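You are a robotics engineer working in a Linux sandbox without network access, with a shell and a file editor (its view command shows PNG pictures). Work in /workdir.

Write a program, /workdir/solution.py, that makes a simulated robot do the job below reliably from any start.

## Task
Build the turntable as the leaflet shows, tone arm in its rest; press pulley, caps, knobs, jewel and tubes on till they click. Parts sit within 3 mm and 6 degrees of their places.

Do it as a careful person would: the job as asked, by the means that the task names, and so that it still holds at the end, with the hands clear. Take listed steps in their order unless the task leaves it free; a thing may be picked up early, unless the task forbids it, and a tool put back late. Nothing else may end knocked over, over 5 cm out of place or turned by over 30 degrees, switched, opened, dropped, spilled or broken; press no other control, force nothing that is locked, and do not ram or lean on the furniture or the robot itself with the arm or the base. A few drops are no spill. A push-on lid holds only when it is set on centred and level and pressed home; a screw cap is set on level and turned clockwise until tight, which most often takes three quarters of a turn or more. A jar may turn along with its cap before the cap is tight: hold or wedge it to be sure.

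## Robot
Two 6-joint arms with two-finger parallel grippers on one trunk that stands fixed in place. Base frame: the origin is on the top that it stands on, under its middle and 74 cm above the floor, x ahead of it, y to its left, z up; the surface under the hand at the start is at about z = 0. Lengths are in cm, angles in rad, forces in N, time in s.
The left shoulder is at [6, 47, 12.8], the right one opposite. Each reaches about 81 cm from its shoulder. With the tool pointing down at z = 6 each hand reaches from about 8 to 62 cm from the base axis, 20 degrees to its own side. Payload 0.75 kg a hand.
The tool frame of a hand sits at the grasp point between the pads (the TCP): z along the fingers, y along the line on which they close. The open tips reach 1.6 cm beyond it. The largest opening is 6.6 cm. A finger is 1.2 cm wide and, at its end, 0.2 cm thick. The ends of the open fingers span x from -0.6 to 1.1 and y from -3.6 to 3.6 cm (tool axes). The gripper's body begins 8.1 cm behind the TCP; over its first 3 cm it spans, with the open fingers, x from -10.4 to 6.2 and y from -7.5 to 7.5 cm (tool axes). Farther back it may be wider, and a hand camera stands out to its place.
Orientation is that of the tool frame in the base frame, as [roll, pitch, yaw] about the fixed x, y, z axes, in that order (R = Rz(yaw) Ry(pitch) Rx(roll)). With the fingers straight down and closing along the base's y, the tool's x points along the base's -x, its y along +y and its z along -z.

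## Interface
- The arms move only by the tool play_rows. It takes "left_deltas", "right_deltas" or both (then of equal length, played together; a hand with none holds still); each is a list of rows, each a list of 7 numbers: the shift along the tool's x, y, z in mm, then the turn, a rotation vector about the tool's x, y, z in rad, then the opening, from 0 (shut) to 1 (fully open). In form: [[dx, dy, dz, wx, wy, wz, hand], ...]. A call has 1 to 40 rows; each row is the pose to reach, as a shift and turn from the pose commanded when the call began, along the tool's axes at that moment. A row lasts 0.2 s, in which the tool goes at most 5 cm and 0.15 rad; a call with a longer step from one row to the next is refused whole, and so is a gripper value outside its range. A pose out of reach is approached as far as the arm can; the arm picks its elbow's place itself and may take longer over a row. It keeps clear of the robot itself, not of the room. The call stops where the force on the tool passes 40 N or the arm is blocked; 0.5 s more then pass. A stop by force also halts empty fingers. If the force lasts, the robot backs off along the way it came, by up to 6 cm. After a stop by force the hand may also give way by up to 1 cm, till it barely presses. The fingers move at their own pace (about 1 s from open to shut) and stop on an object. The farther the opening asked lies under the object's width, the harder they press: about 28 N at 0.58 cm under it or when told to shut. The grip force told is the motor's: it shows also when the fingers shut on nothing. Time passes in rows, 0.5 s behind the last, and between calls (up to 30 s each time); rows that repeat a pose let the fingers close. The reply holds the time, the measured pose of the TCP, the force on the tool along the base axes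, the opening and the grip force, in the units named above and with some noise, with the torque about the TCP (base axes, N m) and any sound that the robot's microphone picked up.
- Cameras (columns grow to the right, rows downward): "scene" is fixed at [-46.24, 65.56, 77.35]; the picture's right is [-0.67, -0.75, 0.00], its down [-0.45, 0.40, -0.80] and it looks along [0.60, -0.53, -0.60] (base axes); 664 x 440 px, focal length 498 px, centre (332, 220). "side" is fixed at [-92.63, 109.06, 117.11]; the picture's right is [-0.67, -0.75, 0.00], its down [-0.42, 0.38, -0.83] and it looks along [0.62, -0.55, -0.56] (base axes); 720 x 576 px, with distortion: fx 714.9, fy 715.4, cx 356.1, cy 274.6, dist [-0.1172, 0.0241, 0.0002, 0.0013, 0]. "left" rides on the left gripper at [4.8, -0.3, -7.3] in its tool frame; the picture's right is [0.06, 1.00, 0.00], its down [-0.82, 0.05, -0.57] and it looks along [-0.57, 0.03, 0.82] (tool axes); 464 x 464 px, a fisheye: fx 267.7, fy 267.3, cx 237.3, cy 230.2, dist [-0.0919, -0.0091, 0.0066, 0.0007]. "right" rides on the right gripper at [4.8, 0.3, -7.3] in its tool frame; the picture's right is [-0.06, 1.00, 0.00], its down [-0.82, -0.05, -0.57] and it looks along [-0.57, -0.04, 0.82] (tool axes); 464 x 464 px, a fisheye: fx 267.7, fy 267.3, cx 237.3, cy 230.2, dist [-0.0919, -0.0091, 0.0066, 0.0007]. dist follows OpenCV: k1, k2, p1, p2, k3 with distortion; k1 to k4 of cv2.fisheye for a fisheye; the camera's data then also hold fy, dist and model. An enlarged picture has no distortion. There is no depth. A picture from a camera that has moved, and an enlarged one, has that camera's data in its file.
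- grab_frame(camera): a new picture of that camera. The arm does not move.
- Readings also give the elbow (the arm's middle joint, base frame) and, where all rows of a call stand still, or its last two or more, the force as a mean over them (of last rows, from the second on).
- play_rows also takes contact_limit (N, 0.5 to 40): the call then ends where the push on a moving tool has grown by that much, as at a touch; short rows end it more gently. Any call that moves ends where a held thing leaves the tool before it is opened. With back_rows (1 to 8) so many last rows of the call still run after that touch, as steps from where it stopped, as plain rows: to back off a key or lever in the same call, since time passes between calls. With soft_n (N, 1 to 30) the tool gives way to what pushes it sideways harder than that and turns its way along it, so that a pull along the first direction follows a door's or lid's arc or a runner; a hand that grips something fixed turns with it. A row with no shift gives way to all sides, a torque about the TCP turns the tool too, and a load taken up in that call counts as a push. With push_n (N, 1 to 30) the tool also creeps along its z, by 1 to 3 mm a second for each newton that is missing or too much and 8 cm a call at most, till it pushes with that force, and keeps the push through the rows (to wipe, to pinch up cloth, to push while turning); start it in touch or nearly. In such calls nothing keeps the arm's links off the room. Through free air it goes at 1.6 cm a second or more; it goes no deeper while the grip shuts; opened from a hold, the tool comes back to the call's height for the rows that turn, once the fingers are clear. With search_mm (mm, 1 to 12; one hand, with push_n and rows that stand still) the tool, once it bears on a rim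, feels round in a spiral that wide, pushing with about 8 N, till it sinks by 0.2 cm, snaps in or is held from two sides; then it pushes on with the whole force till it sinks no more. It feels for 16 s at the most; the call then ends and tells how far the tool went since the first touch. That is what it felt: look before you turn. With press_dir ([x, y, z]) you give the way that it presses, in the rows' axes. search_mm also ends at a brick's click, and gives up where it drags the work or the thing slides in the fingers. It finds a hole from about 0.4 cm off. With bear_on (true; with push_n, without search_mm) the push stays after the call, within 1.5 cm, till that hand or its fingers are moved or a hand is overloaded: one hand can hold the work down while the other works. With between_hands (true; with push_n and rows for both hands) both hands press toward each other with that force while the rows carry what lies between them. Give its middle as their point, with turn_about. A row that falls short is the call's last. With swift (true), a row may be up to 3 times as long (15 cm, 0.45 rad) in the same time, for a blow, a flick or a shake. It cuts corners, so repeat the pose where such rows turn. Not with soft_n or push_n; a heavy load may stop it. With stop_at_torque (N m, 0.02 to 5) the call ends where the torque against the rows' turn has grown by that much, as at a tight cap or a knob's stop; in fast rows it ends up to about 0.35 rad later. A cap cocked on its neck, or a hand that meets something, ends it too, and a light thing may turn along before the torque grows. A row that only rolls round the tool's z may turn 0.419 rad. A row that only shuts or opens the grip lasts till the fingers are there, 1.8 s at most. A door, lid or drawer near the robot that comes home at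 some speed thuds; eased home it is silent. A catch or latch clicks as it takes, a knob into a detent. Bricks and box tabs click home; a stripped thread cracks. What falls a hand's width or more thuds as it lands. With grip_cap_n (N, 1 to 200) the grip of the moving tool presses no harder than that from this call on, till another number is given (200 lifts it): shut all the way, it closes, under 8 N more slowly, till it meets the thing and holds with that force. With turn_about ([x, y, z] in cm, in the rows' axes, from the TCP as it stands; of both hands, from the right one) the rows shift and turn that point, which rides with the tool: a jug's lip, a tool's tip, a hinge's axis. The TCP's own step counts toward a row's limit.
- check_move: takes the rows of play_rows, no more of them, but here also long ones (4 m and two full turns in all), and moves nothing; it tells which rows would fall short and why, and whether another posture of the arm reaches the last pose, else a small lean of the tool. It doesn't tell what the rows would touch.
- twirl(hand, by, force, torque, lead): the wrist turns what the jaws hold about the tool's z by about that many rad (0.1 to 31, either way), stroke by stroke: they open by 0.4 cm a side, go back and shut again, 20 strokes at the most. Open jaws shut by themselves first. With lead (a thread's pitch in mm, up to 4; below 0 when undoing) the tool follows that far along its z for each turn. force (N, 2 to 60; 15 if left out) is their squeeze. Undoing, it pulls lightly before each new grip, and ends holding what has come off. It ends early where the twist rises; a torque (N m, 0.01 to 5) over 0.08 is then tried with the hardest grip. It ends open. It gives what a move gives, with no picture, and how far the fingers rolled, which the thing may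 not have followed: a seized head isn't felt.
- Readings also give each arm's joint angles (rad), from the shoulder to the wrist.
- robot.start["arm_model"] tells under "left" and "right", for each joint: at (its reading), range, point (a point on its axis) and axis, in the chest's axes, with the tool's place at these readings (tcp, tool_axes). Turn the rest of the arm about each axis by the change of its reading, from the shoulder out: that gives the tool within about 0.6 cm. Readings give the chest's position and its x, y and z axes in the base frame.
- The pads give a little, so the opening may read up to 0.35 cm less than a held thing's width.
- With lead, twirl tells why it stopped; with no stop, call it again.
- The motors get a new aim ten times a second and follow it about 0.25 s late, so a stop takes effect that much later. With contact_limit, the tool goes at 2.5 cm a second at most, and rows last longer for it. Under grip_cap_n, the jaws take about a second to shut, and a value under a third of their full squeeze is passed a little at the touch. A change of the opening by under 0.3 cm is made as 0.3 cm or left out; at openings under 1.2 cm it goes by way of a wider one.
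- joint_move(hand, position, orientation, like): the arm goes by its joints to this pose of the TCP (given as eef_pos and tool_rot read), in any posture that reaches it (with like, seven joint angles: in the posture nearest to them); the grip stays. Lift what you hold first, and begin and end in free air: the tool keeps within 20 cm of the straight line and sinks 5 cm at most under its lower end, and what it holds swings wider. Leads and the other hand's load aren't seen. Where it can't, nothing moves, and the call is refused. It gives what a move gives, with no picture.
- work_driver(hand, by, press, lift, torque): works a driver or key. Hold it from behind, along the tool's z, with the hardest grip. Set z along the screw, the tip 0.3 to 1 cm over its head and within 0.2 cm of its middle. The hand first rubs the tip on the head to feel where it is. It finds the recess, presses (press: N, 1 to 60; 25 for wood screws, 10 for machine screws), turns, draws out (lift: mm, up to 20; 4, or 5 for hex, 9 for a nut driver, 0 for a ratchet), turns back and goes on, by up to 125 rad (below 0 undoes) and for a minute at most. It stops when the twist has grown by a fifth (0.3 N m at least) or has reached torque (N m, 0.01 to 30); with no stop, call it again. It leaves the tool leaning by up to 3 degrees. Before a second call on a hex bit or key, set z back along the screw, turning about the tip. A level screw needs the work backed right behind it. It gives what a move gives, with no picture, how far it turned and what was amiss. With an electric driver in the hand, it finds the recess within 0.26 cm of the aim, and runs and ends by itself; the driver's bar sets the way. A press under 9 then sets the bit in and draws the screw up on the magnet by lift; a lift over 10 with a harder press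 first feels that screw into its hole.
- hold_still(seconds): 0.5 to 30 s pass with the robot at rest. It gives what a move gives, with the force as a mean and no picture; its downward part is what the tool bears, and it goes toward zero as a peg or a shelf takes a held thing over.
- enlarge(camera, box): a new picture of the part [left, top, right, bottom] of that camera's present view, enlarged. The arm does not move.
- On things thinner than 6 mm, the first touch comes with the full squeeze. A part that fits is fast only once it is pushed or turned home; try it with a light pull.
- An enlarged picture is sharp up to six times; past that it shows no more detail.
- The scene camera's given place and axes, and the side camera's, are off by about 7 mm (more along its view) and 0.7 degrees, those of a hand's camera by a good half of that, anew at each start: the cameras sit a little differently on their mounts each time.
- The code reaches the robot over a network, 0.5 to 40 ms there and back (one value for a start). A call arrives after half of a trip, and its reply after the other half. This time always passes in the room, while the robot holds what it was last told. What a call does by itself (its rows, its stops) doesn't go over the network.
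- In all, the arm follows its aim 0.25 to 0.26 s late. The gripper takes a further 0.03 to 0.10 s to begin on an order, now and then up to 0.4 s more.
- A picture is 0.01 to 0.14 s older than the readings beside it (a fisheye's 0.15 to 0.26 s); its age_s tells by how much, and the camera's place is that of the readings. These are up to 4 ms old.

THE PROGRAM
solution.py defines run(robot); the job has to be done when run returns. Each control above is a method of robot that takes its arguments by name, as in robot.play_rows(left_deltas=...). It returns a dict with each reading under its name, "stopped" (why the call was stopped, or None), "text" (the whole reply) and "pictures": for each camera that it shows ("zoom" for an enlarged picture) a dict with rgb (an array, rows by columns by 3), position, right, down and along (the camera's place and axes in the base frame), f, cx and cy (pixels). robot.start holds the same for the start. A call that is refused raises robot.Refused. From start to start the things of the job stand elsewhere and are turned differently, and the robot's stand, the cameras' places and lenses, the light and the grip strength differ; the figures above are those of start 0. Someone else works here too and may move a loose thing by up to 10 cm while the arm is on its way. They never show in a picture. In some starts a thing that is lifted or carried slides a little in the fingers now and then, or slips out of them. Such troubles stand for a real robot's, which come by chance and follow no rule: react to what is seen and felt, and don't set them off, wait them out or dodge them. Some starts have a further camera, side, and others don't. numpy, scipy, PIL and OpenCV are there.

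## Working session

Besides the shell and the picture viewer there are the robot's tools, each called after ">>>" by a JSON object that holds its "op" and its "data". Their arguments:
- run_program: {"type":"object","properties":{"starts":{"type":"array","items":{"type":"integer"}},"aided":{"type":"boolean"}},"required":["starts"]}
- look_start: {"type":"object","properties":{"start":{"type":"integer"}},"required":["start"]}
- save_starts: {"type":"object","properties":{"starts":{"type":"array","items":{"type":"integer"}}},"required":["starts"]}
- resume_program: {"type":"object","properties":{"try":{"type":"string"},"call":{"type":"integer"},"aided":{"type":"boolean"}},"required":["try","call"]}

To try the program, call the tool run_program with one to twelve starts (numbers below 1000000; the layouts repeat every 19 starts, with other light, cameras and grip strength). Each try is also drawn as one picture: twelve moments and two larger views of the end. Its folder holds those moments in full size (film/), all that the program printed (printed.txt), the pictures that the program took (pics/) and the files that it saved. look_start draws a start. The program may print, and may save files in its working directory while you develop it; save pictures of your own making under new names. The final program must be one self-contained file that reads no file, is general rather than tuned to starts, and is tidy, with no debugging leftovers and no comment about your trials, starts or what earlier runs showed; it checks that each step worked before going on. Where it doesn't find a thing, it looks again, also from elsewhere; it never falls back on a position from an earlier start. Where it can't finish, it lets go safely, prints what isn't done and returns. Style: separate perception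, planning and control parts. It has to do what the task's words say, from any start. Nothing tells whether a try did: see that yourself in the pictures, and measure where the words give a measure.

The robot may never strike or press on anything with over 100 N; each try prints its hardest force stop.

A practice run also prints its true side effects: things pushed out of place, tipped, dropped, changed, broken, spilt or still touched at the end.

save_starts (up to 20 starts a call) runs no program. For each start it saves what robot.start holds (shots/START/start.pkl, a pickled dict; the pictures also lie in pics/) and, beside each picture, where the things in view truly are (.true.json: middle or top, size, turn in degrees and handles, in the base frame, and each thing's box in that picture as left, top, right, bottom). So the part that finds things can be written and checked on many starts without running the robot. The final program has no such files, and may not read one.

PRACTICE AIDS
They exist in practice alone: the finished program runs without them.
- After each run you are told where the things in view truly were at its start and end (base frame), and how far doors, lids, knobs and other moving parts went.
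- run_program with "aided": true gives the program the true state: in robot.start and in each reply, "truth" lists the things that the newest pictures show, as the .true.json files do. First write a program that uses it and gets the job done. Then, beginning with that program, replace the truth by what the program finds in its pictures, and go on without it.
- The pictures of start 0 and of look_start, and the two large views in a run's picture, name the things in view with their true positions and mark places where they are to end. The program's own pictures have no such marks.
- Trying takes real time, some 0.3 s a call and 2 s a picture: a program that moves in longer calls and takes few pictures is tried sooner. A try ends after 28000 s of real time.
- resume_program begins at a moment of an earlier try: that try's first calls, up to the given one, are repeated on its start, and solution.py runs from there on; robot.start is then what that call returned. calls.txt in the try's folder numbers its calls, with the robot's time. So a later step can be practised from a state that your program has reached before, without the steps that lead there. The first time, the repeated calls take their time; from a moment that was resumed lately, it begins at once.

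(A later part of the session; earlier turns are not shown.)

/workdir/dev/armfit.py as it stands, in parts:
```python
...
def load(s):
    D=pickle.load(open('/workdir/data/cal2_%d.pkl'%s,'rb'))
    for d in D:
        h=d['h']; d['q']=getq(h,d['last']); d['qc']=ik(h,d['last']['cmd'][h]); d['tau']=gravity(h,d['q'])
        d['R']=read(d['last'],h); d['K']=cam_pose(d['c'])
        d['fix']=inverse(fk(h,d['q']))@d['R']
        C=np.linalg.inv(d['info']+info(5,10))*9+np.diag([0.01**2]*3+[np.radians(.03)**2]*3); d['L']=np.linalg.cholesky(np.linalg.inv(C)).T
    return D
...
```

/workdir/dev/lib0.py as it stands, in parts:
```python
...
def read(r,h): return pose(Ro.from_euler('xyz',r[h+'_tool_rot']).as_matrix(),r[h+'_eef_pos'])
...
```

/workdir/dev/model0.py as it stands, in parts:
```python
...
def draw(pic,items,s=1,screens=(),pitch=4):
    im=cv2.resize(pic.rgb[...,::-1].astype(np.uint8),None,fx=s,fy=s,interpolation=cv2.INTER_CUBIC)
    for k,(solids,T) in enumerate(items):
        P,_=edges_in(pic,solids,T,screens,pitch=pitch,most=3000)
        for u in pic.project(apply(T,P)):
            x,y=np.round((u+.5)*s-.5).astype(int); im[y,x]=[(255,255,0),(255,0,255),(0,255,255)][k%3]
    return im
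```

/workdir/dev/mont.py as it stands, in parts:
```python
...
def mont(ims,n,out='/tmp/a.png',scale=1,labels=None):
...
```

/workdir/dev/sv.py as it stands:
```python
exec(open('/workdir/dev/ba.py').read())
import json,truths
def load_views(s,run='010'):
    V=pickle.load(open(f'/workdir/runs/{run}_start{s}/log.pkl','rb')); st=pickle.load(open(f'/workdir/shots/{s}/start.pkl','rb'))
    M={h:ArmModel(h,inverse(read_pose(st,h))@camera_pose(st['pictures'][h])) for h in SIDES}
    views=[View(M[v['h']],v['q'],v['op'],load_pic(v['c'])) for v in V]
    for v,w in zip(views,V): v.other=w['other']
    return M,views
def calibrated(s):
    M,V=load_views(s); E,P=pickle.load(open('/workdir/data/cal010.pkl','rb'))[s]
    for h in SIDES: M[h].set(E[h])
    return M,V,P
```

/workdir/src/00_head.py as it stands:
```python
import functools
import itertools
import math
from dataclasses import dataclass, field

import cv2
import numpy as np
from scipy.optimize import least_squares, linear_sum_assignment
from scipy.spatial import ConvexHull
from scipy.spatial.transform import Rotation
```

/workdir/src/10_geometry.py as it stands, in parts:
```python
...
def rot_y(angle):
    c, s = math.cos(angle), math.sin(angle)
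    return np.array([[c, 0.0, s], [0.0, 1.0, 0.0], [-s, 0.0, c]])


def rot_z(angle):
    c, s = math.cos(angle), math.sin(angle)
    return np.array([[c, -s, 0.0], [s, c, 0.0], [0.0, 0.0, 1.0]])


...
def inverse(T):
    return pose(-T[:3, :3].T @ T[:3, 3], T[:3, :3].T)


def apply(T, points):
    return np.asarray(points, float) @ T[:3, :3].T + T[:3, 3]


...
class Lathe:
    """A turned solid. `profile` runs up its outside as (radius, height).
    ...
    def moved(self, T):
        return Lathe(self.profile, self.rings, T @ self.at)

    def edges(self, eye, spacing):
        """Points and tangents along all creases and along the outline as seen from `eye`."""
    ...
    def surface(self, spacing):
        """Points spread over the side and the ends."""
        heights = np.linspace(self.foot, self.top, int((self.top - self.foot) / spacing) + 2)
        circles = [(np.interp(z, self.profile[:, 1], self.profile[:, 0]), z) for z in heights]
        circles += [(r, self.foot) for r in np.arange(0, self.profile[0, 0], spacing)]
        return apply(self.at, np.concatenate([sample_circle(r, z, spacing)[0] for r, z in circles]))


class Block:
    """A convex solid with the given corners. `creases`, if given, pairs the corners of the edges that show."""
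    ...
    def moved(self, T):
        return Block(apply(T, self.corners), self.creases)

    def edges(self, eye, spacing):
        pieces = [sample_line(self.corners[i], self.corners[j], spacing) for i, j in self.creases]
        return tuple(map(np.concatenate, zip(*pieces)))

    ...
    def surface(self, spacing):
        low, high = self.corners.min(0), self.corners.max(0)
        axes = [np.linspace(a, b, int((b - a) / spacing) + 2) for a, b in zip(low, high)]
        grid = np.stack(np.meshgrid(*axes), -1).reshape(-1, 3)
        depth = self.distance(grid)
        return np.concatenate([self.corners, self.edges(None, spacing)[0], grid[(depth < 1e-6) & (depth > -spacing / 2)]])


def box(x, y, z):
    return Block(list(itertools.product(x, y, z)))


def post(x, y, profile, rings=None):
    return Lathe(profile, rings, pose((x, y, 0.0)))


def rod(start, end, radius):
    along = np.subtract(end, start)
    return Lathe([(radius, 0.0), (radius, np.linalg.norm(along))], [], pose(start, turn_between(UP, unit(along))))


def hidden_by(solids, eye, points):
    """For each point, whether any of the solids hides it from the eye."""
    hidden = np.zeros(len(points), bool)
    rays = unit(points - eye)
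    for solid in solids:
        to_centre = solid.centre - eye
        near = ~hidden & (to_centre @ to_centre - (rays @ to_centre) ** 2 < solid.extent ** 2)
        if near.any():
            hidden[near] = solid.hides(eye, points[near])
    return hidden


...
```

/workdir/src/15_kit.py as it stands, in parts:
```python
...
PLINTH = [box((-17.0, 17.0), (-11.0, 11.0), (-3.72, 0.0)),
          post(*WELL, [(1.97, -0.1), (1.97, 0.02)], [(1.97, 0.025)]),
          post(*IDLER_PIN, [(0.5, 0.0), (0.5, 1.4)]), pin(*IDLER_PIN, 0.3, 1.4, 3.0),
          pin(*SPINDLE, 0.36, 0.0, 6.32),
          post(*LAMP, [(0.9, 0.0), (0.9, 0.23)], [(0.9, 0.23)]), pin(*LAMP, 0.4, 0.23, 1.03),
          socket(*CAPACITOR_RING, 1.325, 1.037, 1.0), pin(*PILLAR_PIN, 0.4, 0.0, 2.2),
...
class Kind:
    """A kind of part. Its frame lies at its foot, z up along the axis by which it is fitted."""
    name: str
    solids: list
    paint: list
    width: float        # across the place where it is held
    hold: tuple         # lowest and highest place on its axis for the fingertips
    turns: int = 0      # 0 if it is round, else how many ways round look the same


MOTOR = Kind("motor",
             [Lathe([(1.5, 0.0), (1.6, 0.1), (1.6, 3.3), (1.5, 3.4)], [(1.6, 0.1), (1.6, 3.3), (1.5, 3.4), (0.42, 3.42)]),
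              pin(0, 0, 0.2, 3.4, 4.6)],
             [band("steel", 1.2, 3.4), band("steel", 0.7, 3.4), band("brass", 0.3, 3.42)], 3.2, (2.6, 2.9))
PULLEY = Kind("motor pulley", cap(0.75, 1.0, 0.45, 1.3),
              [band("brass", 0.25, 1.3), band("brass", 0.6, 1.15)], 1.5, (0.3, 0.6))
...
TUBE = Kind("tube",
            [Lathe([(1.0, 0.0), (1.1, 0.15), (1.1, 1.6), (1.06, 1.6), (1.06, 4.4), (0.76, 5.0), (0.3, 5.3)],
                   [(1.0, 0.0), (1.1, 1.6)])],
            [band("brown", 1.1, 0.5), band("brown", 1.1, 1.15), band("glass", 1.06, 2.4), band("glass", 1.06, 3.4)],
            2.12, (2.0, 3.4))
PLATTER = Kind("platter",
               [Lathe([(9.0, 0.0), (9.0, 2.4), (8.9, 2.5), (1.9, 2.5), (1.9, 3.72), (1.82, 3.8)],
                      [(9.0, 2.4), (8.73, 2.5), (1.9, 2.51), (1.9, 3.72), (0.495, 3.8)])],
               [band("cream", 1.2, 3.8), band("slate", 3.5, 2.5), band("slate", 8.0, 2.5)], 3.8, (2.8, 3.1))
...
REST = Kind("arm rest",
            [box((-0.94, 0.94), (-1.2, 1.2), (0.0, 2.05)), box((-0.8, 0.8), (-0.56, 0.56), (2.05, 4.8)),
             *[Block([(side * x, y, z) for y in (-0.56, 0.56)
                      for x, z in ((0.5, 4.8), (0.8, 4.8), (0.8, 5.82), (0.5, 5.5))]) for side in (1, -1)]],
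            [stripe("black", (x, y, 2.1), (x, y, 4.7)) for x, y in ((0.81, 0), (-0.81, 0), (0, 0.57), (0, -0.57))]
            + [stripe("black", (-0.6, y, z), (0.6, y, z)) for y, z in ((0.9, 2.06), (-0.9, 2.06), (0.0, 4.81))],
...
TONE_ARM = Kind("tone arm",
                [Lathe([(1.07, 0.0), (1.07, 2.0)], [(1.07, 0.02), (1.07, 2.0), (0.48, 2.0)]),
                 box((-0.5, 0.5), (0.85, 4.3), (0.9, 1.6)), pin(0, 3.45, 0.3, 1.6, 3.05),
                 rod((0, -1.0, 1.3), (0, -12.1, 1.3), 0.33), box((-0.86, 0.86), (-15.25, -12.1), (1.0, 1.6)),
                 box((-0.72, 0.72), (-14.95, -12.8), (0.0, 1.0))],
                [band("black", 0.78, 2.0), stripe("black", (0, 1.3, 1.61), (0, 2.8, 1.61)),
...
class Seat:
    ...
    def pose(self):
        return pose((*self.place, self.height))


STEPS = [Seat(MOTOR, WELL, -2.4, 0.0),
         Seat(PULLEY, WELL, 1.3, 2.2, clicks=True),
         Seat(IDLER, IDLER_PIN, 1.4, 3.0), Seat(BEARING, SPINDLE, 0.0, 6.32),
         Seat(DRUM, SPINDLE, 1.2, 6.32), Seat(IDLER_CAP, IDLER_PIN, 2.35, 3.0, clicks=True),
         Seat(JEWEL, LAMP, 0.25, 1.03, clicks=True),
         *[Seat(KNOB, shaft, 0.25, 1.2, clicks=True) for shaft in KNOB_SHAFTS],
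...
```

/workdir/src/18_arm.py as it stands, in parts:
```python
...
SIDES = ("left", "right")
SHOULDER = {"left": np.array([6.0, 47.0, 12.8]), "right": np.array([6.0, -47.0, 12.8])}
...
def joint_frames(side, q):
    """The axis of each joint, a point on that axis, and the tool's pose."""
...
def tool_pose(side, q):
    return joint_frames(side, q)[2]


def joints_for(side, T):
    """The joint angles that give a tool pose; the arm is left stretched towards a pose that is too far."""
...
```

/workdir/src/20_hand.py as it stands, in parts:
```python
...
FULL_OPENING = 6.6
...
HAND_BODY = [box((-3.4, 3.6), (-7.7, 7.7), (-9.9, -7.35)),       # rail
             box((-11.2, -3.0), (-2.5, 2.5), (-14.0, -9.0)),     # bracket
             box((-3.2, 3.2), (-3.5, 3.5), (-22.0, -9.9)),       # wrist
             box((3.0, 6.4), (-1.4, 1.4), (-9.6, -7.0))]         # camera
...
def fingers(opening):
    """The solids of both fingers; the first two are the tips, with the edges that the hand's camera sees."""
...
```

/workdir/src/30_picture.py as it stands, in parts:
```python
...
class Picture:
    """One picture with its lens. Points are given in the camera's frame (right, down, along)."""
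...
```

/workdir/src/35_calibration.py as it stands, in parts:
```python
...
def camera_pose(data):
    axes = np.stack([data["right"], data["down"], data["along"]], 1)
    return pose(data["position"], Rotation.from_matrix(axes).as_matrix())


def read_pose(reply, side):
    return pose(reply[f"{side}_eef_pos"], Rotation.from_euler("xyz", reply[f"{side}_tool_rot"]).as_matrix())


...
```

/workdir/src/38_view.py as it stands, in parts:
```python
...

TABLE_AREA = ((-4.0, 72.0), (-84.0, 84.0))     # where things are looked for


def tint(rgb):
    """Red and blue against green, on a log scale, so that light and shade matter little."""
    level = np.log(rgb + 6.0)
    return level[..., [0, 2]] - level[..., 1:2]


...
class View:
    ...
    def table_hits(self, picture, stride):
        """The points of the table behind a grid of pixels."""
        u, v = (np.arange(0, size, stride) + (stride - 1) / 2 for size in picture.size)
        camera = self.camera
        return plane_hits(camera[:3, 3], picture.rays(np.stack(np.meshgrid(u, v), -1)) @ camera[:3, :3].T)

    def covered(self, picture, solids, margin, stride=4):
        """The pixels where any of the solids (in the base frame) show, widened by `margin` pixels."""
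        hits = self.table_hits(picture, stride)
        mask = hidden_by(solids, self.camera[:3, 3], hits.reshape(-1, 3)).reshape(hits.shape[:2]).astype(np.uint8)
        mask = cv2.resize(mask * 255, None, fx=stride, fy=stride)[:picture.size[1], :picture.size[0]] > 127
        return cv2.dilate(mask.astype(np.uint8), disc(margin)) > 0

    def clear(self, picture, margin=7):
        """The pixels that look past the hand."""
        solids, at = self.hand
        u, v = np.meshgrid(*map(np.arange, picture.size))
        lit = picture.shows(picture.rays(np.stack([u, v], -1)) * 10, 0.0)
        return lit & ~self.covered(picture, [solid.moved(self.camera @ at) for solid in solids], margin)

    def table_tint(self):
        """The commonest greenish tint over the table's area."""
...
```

View /tmp/a.png

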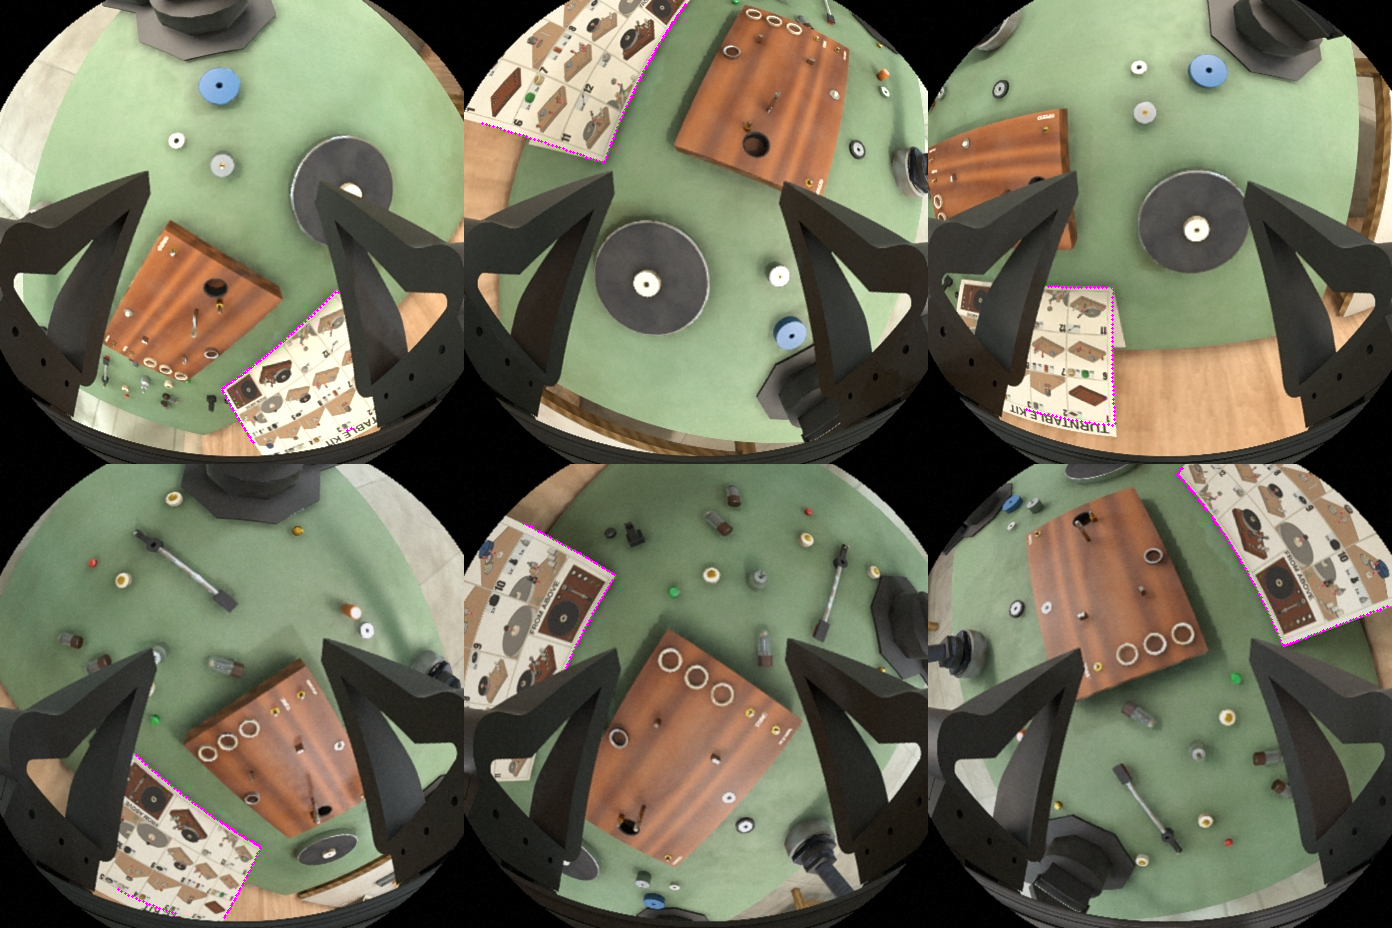

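```bash
cd /workdir; cat runs/003_start1/pics/003_left.json; echo; cat runs/003_start1/pics/004_zoom.json; echo; cat runs/003_start1/pics/008_zoom.json; echo; head -12 runs/003_start1/calls.txt | cut -c1-220; cat dev/model0.py dev/partfit.py | cut -c1-260; cat exp/e5.py; ls runs/00[3-6]*/pics | grep -c zoom.png
```

```text
{"position": [27.99, -0.39, 28.72], "right": [-0.0429, 0.9991, -0.0057], "down": [0.4144, 0.023, 0.9098], "along": [0.9091, 0.0367, -0.415], "f": 267.7, "cx": 237.3, "cy": 230.2, "fy": 267.3, "dist": [-0.0919, -0.0091, 0.0066, 0.0007], "model": "fisheye", "age_s": 0.216}
{"position": [27.99, -0.39, 28.72], "right": [-0.0429, 0.9991, -0.0057], "down": [0.4144, 0.023, 0.9098], "along": [0.9091, 0.0367, -0.415], "f": 1021.1, "cx": 707.7, "cy": 502.8, "age_s": 0.226}
{"position": [27.99, -0.39, 28.72], "right": [-0.0429, 0.9991, -0.0057], "down": [0.4144, 0.023, 0.9098], "along": [0.9091, 0.0367, -0.415], "f": 1119.2, "cx": 730.5, "cy": 169.4, "age_s": 0.22}
1 2.0 s joint_move
2 3.1 s hold_still
3 3.1 s grab_frame
4 3.1 s enlarge
5 3.1 s enlarge
6 3.1 s enlarge
7 3.1 s enlarge
8 3.1 s enlarge
9 3.1 s enlarge
10 3.2 s enlarge
11 3.2 s enlarge
12 3.2 s enlarge
# parametric first models (dev)
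PP=dict(wx=-12.8,wy=0.5,wr=1.88,wz=0.02,ix=-11.13,iy=2.43,ir=0.5,ih=1.35,ipr=0.3,it=3.1,itr=.2,sx=-7.05,sy=0.5,sr=0.35,st=6.4,str=.25,kx=-14.9,ky=-8.3,kr=0.3,ktr=.2,kt=1.27,nr=0.6,nh=0.3,
 lx=1.75,ly=-9.05,lr=0.9,lh=0.25,lpr=0.4,ltr=.28,lt=1.15,cx=1.2,cy=8.8,cr=1.32,ci=1.05,cc=0.95,ch=1.1,px=6.2,py=5.5,pr=0.4,ptr=.28,pt=2.3,gx=6.2,gy=-3.45,gw=0.3,gl=0.6,gh=1.5,gw2=.17,gl2=.47,gt=1.65,tx=13.8,v1=-8.3,v2=-3.8,r0=8.45,r1=4.55,r2=0.65,rr=1.45,ri=1.
def plinth0(p,arg=None):
    globals().update({'_'+k:v for k,v in p.items()})
    def pin(x,y,r,z0,tr,t): return post(x,y,[(r,z0),(r,t-_cham),(tr,t)],[(r,z0),(tr,t)])
    def nut(x,y): return Block([(x+_nr*np.cos(a),y+_nr*np.sin(a),z) for a in np.arange(6)*np.pi/3+np.pi/6 for z in (0,_nh)])
    S=[box((-_L,_L),(-_W,_W),(_bot,0)),
     post(_wx,_wy,[(_wr,-.1),(_wr,_wz)],[(_wr,_wz+.003)]),
     post(_ix,_iy,[(_ir,0),(_ir,_ih)]),pin(_ix,_iy,_ipr,_ih,_itr,_it),
     pin(_sx,_sy,_sr,0,_str,_st),
     post(_lx,_ly,[(_lr,0),(_lr,_lh)],[(_lr,_lh)]),pin(_lx,_ly,_lpr,_lh,_ltr,_lt),
     post(_cx,_cy,[(_cr,0),(_cr,_cc-.01)],[(_cr,0),(_cr,_ch),(_ci,_cc)]),
     pin(_px,_py,_pr,0,_ptr,_pt),
     Block([(_gx+a*w,_gy+b*l,z) for w,l,z in ((_gw,_gl,0),(_gw,_gl,_gh),(_gw2,_gl2,_gt)) for a in (-1,1) for b in (-1,1)])]
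    for x,y in ((_kx,_ky),(_tx,_v1),(_tx,_v2)): S+=[nut(x,y),pin(x,y,_kr,_nh,_ktr,_kt)]
    for y in (_r0,_r1,_r2): S.append(post(_tx,y,[(_rr,0),(_rr,_rc-.01)],[(_rr,0),(_rr,_rh),(_ri,_rc)]))
    return S
def cam_pose(c): return pose(c['position'],Rotation.from_matrix(np.stack([c['right'],c['down'],c['along']],1)).as_matrix())
def load_pic(c):
    c=dict(c); c['rgb']=cv2.imread(c['file'])[...,::-1] if 'file' in c else cv2.imdecode(c['png'],1)[...,::-1]; return Picture(c)
def draw(pic,items,s=1,screens=(),pitch=4):
    im=cv2.resize(pic.rgb[...,::-1].astype(np.uint8),None,fx=s,fy=s,interpolation=cv2.INTER_CUBIC)
    for k,(solids,T) in enumerate(items):
        P,_=edges_in(pic,solids,T,screens,pitch=pitch,most=3000)
        for u in pic.project(apply(T,P)):
            x,y=np.round((u+.5)*s-.5).astype(int); im[y,x]=[(255,255,0),(255,0,255),(0,255,255)][k%3]
    return im
exec(open('/workdir/dev/armfit.py').read())
D=load(1); D=[d for i,d in enumerate(D) if (i%77<40 and i%77%3==0) or i%77 in (45,52,57,63,69)]
import os
if not os.path.exists('/workdir/data/arm1.pkl'):
    W,P,E=solve(D,['off','flex']); pickle.dump((W,P),open('/workdir/data/arm1.pkl','wb'))
W,P=pickle.load(open('/workdir/data/arm1.pkl','rb'))
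TC={d['h']:d['TC'] for d in D}
def truecam(h,r):
    q=getq(h,r); fix=inverse(fk(h,q))@read(r,h); p=P[h]
    return fk(h,q+p['off']+p['flex']*gravity(h,q))@fix@TC[h]
def zooms(run):
    log=lib0.load_run(run); out=[]; last=None
    for n,k,r in log:
        if 'left_eef_pos' in r: last=r
        if 'zoom' in r['pictures'] and k['camera'] in TC: out.append(dict(n=r['n'],pic=load_pic(r['pictures']['zoom']),K=truecam(k['camera'],last),h=k['camera'],op=last[k['camera']+'_opening']))
    for v in out: v['screens']=[(fingers(v['op'])+HAND_BODY[:1],inverse(TC[v['h']]))]
    return log,out
def fitpart(make,p,views,T0,sweepr=25,tsig=0.1,free=None,reaches=(10,8,6,4,3,2,2),psig=0.2,rsig=0.2):
    poses={};pri={}
    for i,v in enumerate(views):
        v['key']=i; T=inverse(v['K'])@T0
        s,T=sweep(v['pic'],make(p),T,sweepr,v['screens'],slack=3); poses[i]=T; pri[i]=info(tsig,rsig)
    p,poses=bundle(make,p,views,poses,pri,free=free,reaches=reaches,psig=psig)
    return p,poses,[draw(v['pic'],[(make(p),poses[i])],screens=v['screens']) for i,v in enumerate(views)]
import pickle
class M0:
    def true_joints(s,q): return q
    def read_joints(s,q): return q
def run(robot):
    A={h:Arm(robot,h,M0()) for h in SIDES}; rng=np.random.default_rng(1); out=[]; chk=[]
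    for h,a in A.items(): a.jump(joints_for(h,hand_down(SHOULDER[h]*[1,1,0]+[24,0,28],0.01)))
    a=A['right']
    for r in (11,13,15,17,20,23):
        for tilt in (-0.6,-0.4,-0.2,0,0.2,0.4):
            for roll in (0,45,90,135,165):
                T=hand_down(SHOULDER['right']*[1,1,0]+rot_z(1.0)@[r,0,2.0],1.0,tilt); T=T@pose(rotation=rot_z(np.radians(roll))); q=joints_for('right',T)
                t=robot.check_move(right_deltas=a.rows_to([q]))['text']; chk.append((r,tilt,roll,q,t))
    print(chk[0][-1]); print(chk[-3][-1])
    def line(h,P,Q,step):
        n=max(1,int(np.ceil(np.linalg.norm(Q[:3,3]-P[:3,3])/step)),int(np.ceil(np.linalg.norm(difference(Q,P)[3:])/0.1))); d=difference(Q,P)
        return [joints_for(h,nudged(P,d*i/n)) for i in range(1,n+1)]
    for k in range(16):
        h=SIDES[k%2]; a=A[h]; s=1 if h=='left' else -1
        p=np.array([rng.uniform(20,40),s*rng.uniform(5,50),18]); T=hand_down(p,heading_to(h,p)+rng.uniform(-1.5,1.5),rng.choice([0,0,0.3]))
        if not within_limits(joints_for(h,T)): continue
        def go(Q,step,tag):
            q0=a.read.copy(); a.follow(line(h,a.pose,Q,step)); out.append((k,h,tag,q0,joints_for(h,Q),a.read.copy(),a.aim.copy(),difference(a.pose,Q)))
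        go(shifted(T,[0,0,5]),3,'over'); go(T,2,'hover')
        U=shifted(T,[*rng.normal(size=2)*0.15,-1.0]); go(U,0.5,'near')
        for i in range(3): U=shifted(U,[0,0,-0.15]); go(U,1,'creep%d'%i)
        for i in range(2): go(U,1,'same%d'%i)
        go(shifted(U,[0,0,-2]),0.25,'slow'); go(shifted(T,[0,0,6]),3,'up')
    pickle.dump((chk,out),open('log.pkl','wb'))
83
```

```bash
cd /workdir; cat > /tmp/t.py <<'E'
exec(open('/workdir/dev/sv.py').read())
M,V,P=calibrated(0)
st=pickle.load(open('/workdir/shots/0/start.pkl','rb'))
MAST=[Lathe([(4.7,0),(4.7,4.5),(3.6,4.5),(3.6,9.5)]),rod((0,0,8),(-14,0,60),2.3)]
def base(side):
    x,y,_=SHOULDER[side]
    return [post(x,y,[(11.1,0),(11.1,0.8),(7.6,0.8),(7.6,7.5),(5.5,7.5),(5.5,15.5)]),box((x-20,x),(y-7,y+7),(0,6))]
def links(side,q):
    _,pts,T=joint_frames(side,q); sh,el,wr=pts[1:4]
    knee=sh+rot_z(q[0])@rot_y(q[1])[:,2]*30
    return [rod(sh,knee,3.6),rod(knee-0.4*(el-knee),el,3.6),rod(el,wr,3.6)]+[s.moved(T) for s in HAND_BODY]
S=MAST+base('left')+base('right')
ims=[]
for i in (1,4,9,11):
    v=V[i]; ims.append(draw(v.picture,[(S,inverse(v.camera))],s=1,screens=[v.hand],pitch=1))
c=st['pictures']['scene']; pic=Picture(c)
L=[s for h in SIDES for s in links(h,joints_for(h,read_pose(st,h)))]
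ims.append(draw(pic,[(S,inverse(camera_pose(c))),(L,inverse(camera_pose(c)))],pitch=1))
c=st['pictures']['side']; pic=Picture(c)
ims.append(draw(pic,[(S,inverse(camera_pose(c))),(L,inverse(camera_pose(c)))],pitch=1)[50:514,30:694])
mont(ims,3)
E
python3 /tmp/t.py
```

```text
(no output)
```

View /tmp/a.png

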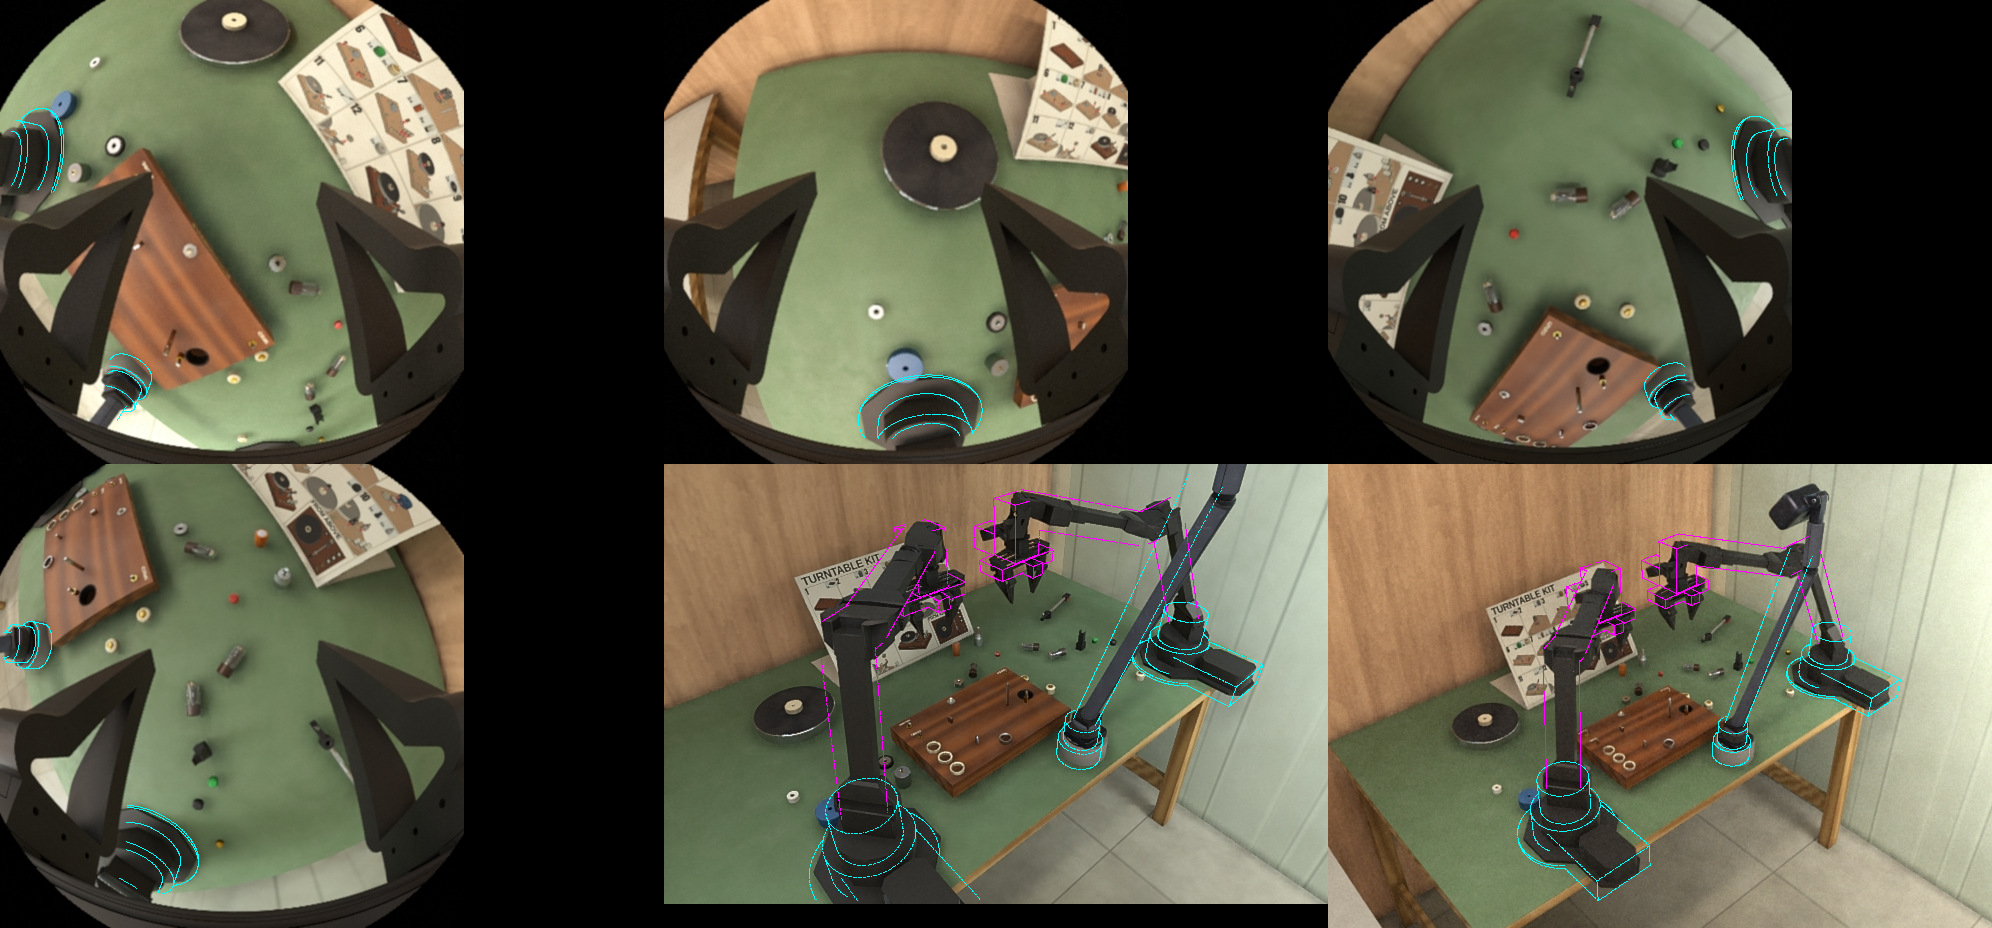

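```bash
cd /workdir
cat > src/22_room.py <<'E'
# =============================================================================
# The room: what else stands on the table, and where everything is
# =============================================================================

MAST = [Lathe([(4.8, 0.0), (4.8, 4.5), (3.7, 4.5), (3.7, 9.5)]), rod((0, 0, 8), (-19, 0, 60), 2.6)]
LEAFLET_STAND = Block([(x, y, z) for y in (-21.2, 21.2) for x, z in ((0, 0), (0, 0.5), (14.9, 26.3), (19.5, 0))])
UNSEEN_STAND = Block([(x, y, z) for y in (-45.0, 45.0) for x, z in ((45, 0), (60, 26.3), (65, 0))])
TABLE_AREA = ((-4.0, 76.0), (-86.0, 86.0))     # the table lies within this
SAFE_AREA = ((-4.0, 66.0), (-56.0, 56.0))      # and no wall stands within this


def arm_base(side):
    x, y, _ = SHOULDER[side]
    return [post(x, y, [(10.9, 0.0), (10.9, 0.6)]), post(x, y, [(7.5, 0.0), (7.5, 7.5), (5.5, 7.5), (5.5, 15.5)]),
            box((x - 20, x), (y - 7, y + 7), (0, 6))]


def arm_links(side, q):
    shoulder, elbow, wrist = joint_frames(side, q)[1][1:4]
    knee = shoulder + 30.0 * rot_z(q[0]) @ rot_y(q[1])[:, 2]
    return [rod(shoulder, knee, 3.8), rod(knee - 0.5 * (elbow - knee), elbow, 3.8), rod(elbow, wrist, 3.8)]


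def whole_arm(side, q):
    return arm_links(side, q) + moved(fingers(FULL_OPENING) + HAND_BODY, tool_pose(side, q))


@dataclass(eq=False)
class Part:
    kind: Kind
    pose: np.ndarray

    @property
    def solids(self):
        return moved(self.kind.solids, self.pose)

    @property
    def centre(self):
        return apply(self.pose, self.kind.centre)


class World:
    """What is known of the table and the things on it."""

    def __init__(self):
        self.plinth = None
        self.stand = UNSEEN_STAND
        self.table = SAFE_AREA
        self.loose = []      # parts that lie about
        self.filled = []     # seats that have their part

    def furniture(self):
        return [self.stand, *MAST, *arm_base("left"), *arm_base("right")]

    def turntable(self):
        """The plinth with the parts fitted so far, in the plinth's frame."""
        return PLINTH + [solid for seat in self.filled for solid in seat.solids]

    def things(self, without=None):
        """The turntable and the loose parts, in the base frame."""
        solids = [] if self.plinth is None else moved(self.turntable(), self.plinth)
        return solids + [solid for part in self.loose if part is not without for solid in part.solids]

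    def missing(self):
        """The kinds of the parts that are neither fitted nor known to lie somewhere, one entry a part."""
        kinds = [seat.kind for seat in STEPS if seat not in self.filled]
        for part in self.loose:
            if part.kind in kinds:
                kinds.remove(part.kind)
        return kinds


E
python3 - <<'E'
import re
p='/workdir/src/10_geometry.py'; s=open(p).read()
s=s.replace('''def hidden_by(solids''','''def moved(solids, T):
    return [solid.moved(T) for solid in solids]


def hidden_by(solids''')
s=s.replace('''        return Block(apply(T, self.corners), self.creases)
''','''        other = copy.copy(self)
        normals = self.planes[:, :3] @ T[:3, :3].T
        other.planes = np.column_stack([normals, self.planes[:, 3] - normals @ T[:3, 3]])
        other.corners, other.centre = apply(T, self.corners), apply(T, self.centre)
        return other
''')
open(p,'w').write(s)
p='/workdir/src/00_head.py'; s=open(p).read(); s='import copy\n'+s; open(p,'w').write(s)
p='/workdir/src/15_kit.py'; s=open(p).read()
s=s.replace('''    turns: int = 0      # 0 if it is round, else how many ways round look the same
''','''    turns: int = 0      # 0 if it is round, else how many ways round look the same

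    def __post_init__(self):
        self.points = np.concatenate([solid.surface(0.3) for solid in self.solids])
        self.centre = (self.points.min(0) + self.points.max(0)) / 2
        self.extent = np.linalg.norm(self.points - self.centre, axis=1).max()
        self.height = self.points[:, 2].max()
''')
s=s.replace('''        return pose((*self.place, self.height))
''','''        return pose((*self.place, self.height))

    @property
    def solids(self):
        return moved(self.kind.solids, self.pose)
''')
open(p,'w').write(s)
p='/workdir/src/38_view.py'; s=open(p).read()
s=s.replace('TABLE_AREA = ((-4.0, 72.0), (-84.0, 84.0))     # where things are looked for\n\n\n','')
open(p,'w').write(s)
E
cat > /tmp/t.py <<'E'
exec(open('/workdir/dev/sv.py').read())
import time
M,V,P=calibrated(0); v=V[0]
for f in (lambda:v.clear(v.picture),lambda:v.table_tint(),lambda:v.covered(v.picture,moved(PLINTH,P),3),lambda:v.table_hits(v.picture,1)):
    t=time.time(); f(); print(round(time.time()-t,3))
for k in (MOTOR,TONE_ARM,REST,PLATTER,TUBE): print(k.name,k.centre,k.extent,len(k.points))
ims=[]
for i in (1,5,8,11,14,10):
    v=V[i]; t=tint(v.picture.smooth)-v.table_tint(); d=np.linalg.norm(t,axis=2)
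    ims.append((np.clip(d/0.3,0,1)*255).astype(np.uint8))
mont(ims,3)
E
python3 /tmp/t.py
```

```text
0.054
0.086
0.004
0.03
motor [0.004 0.    2.3  ] 2.747876407521429 560
tone arm [ 0.    -5.475  1.525] 9.826792457358607 1534
arm rest [0.   0.   2.91] 3.2850722975301476 950
platter [0.  0.  1.9] 9.198369420718002 4618
tube [ 0.005 -0.     2.65 ] 2.834214477014647 448
```

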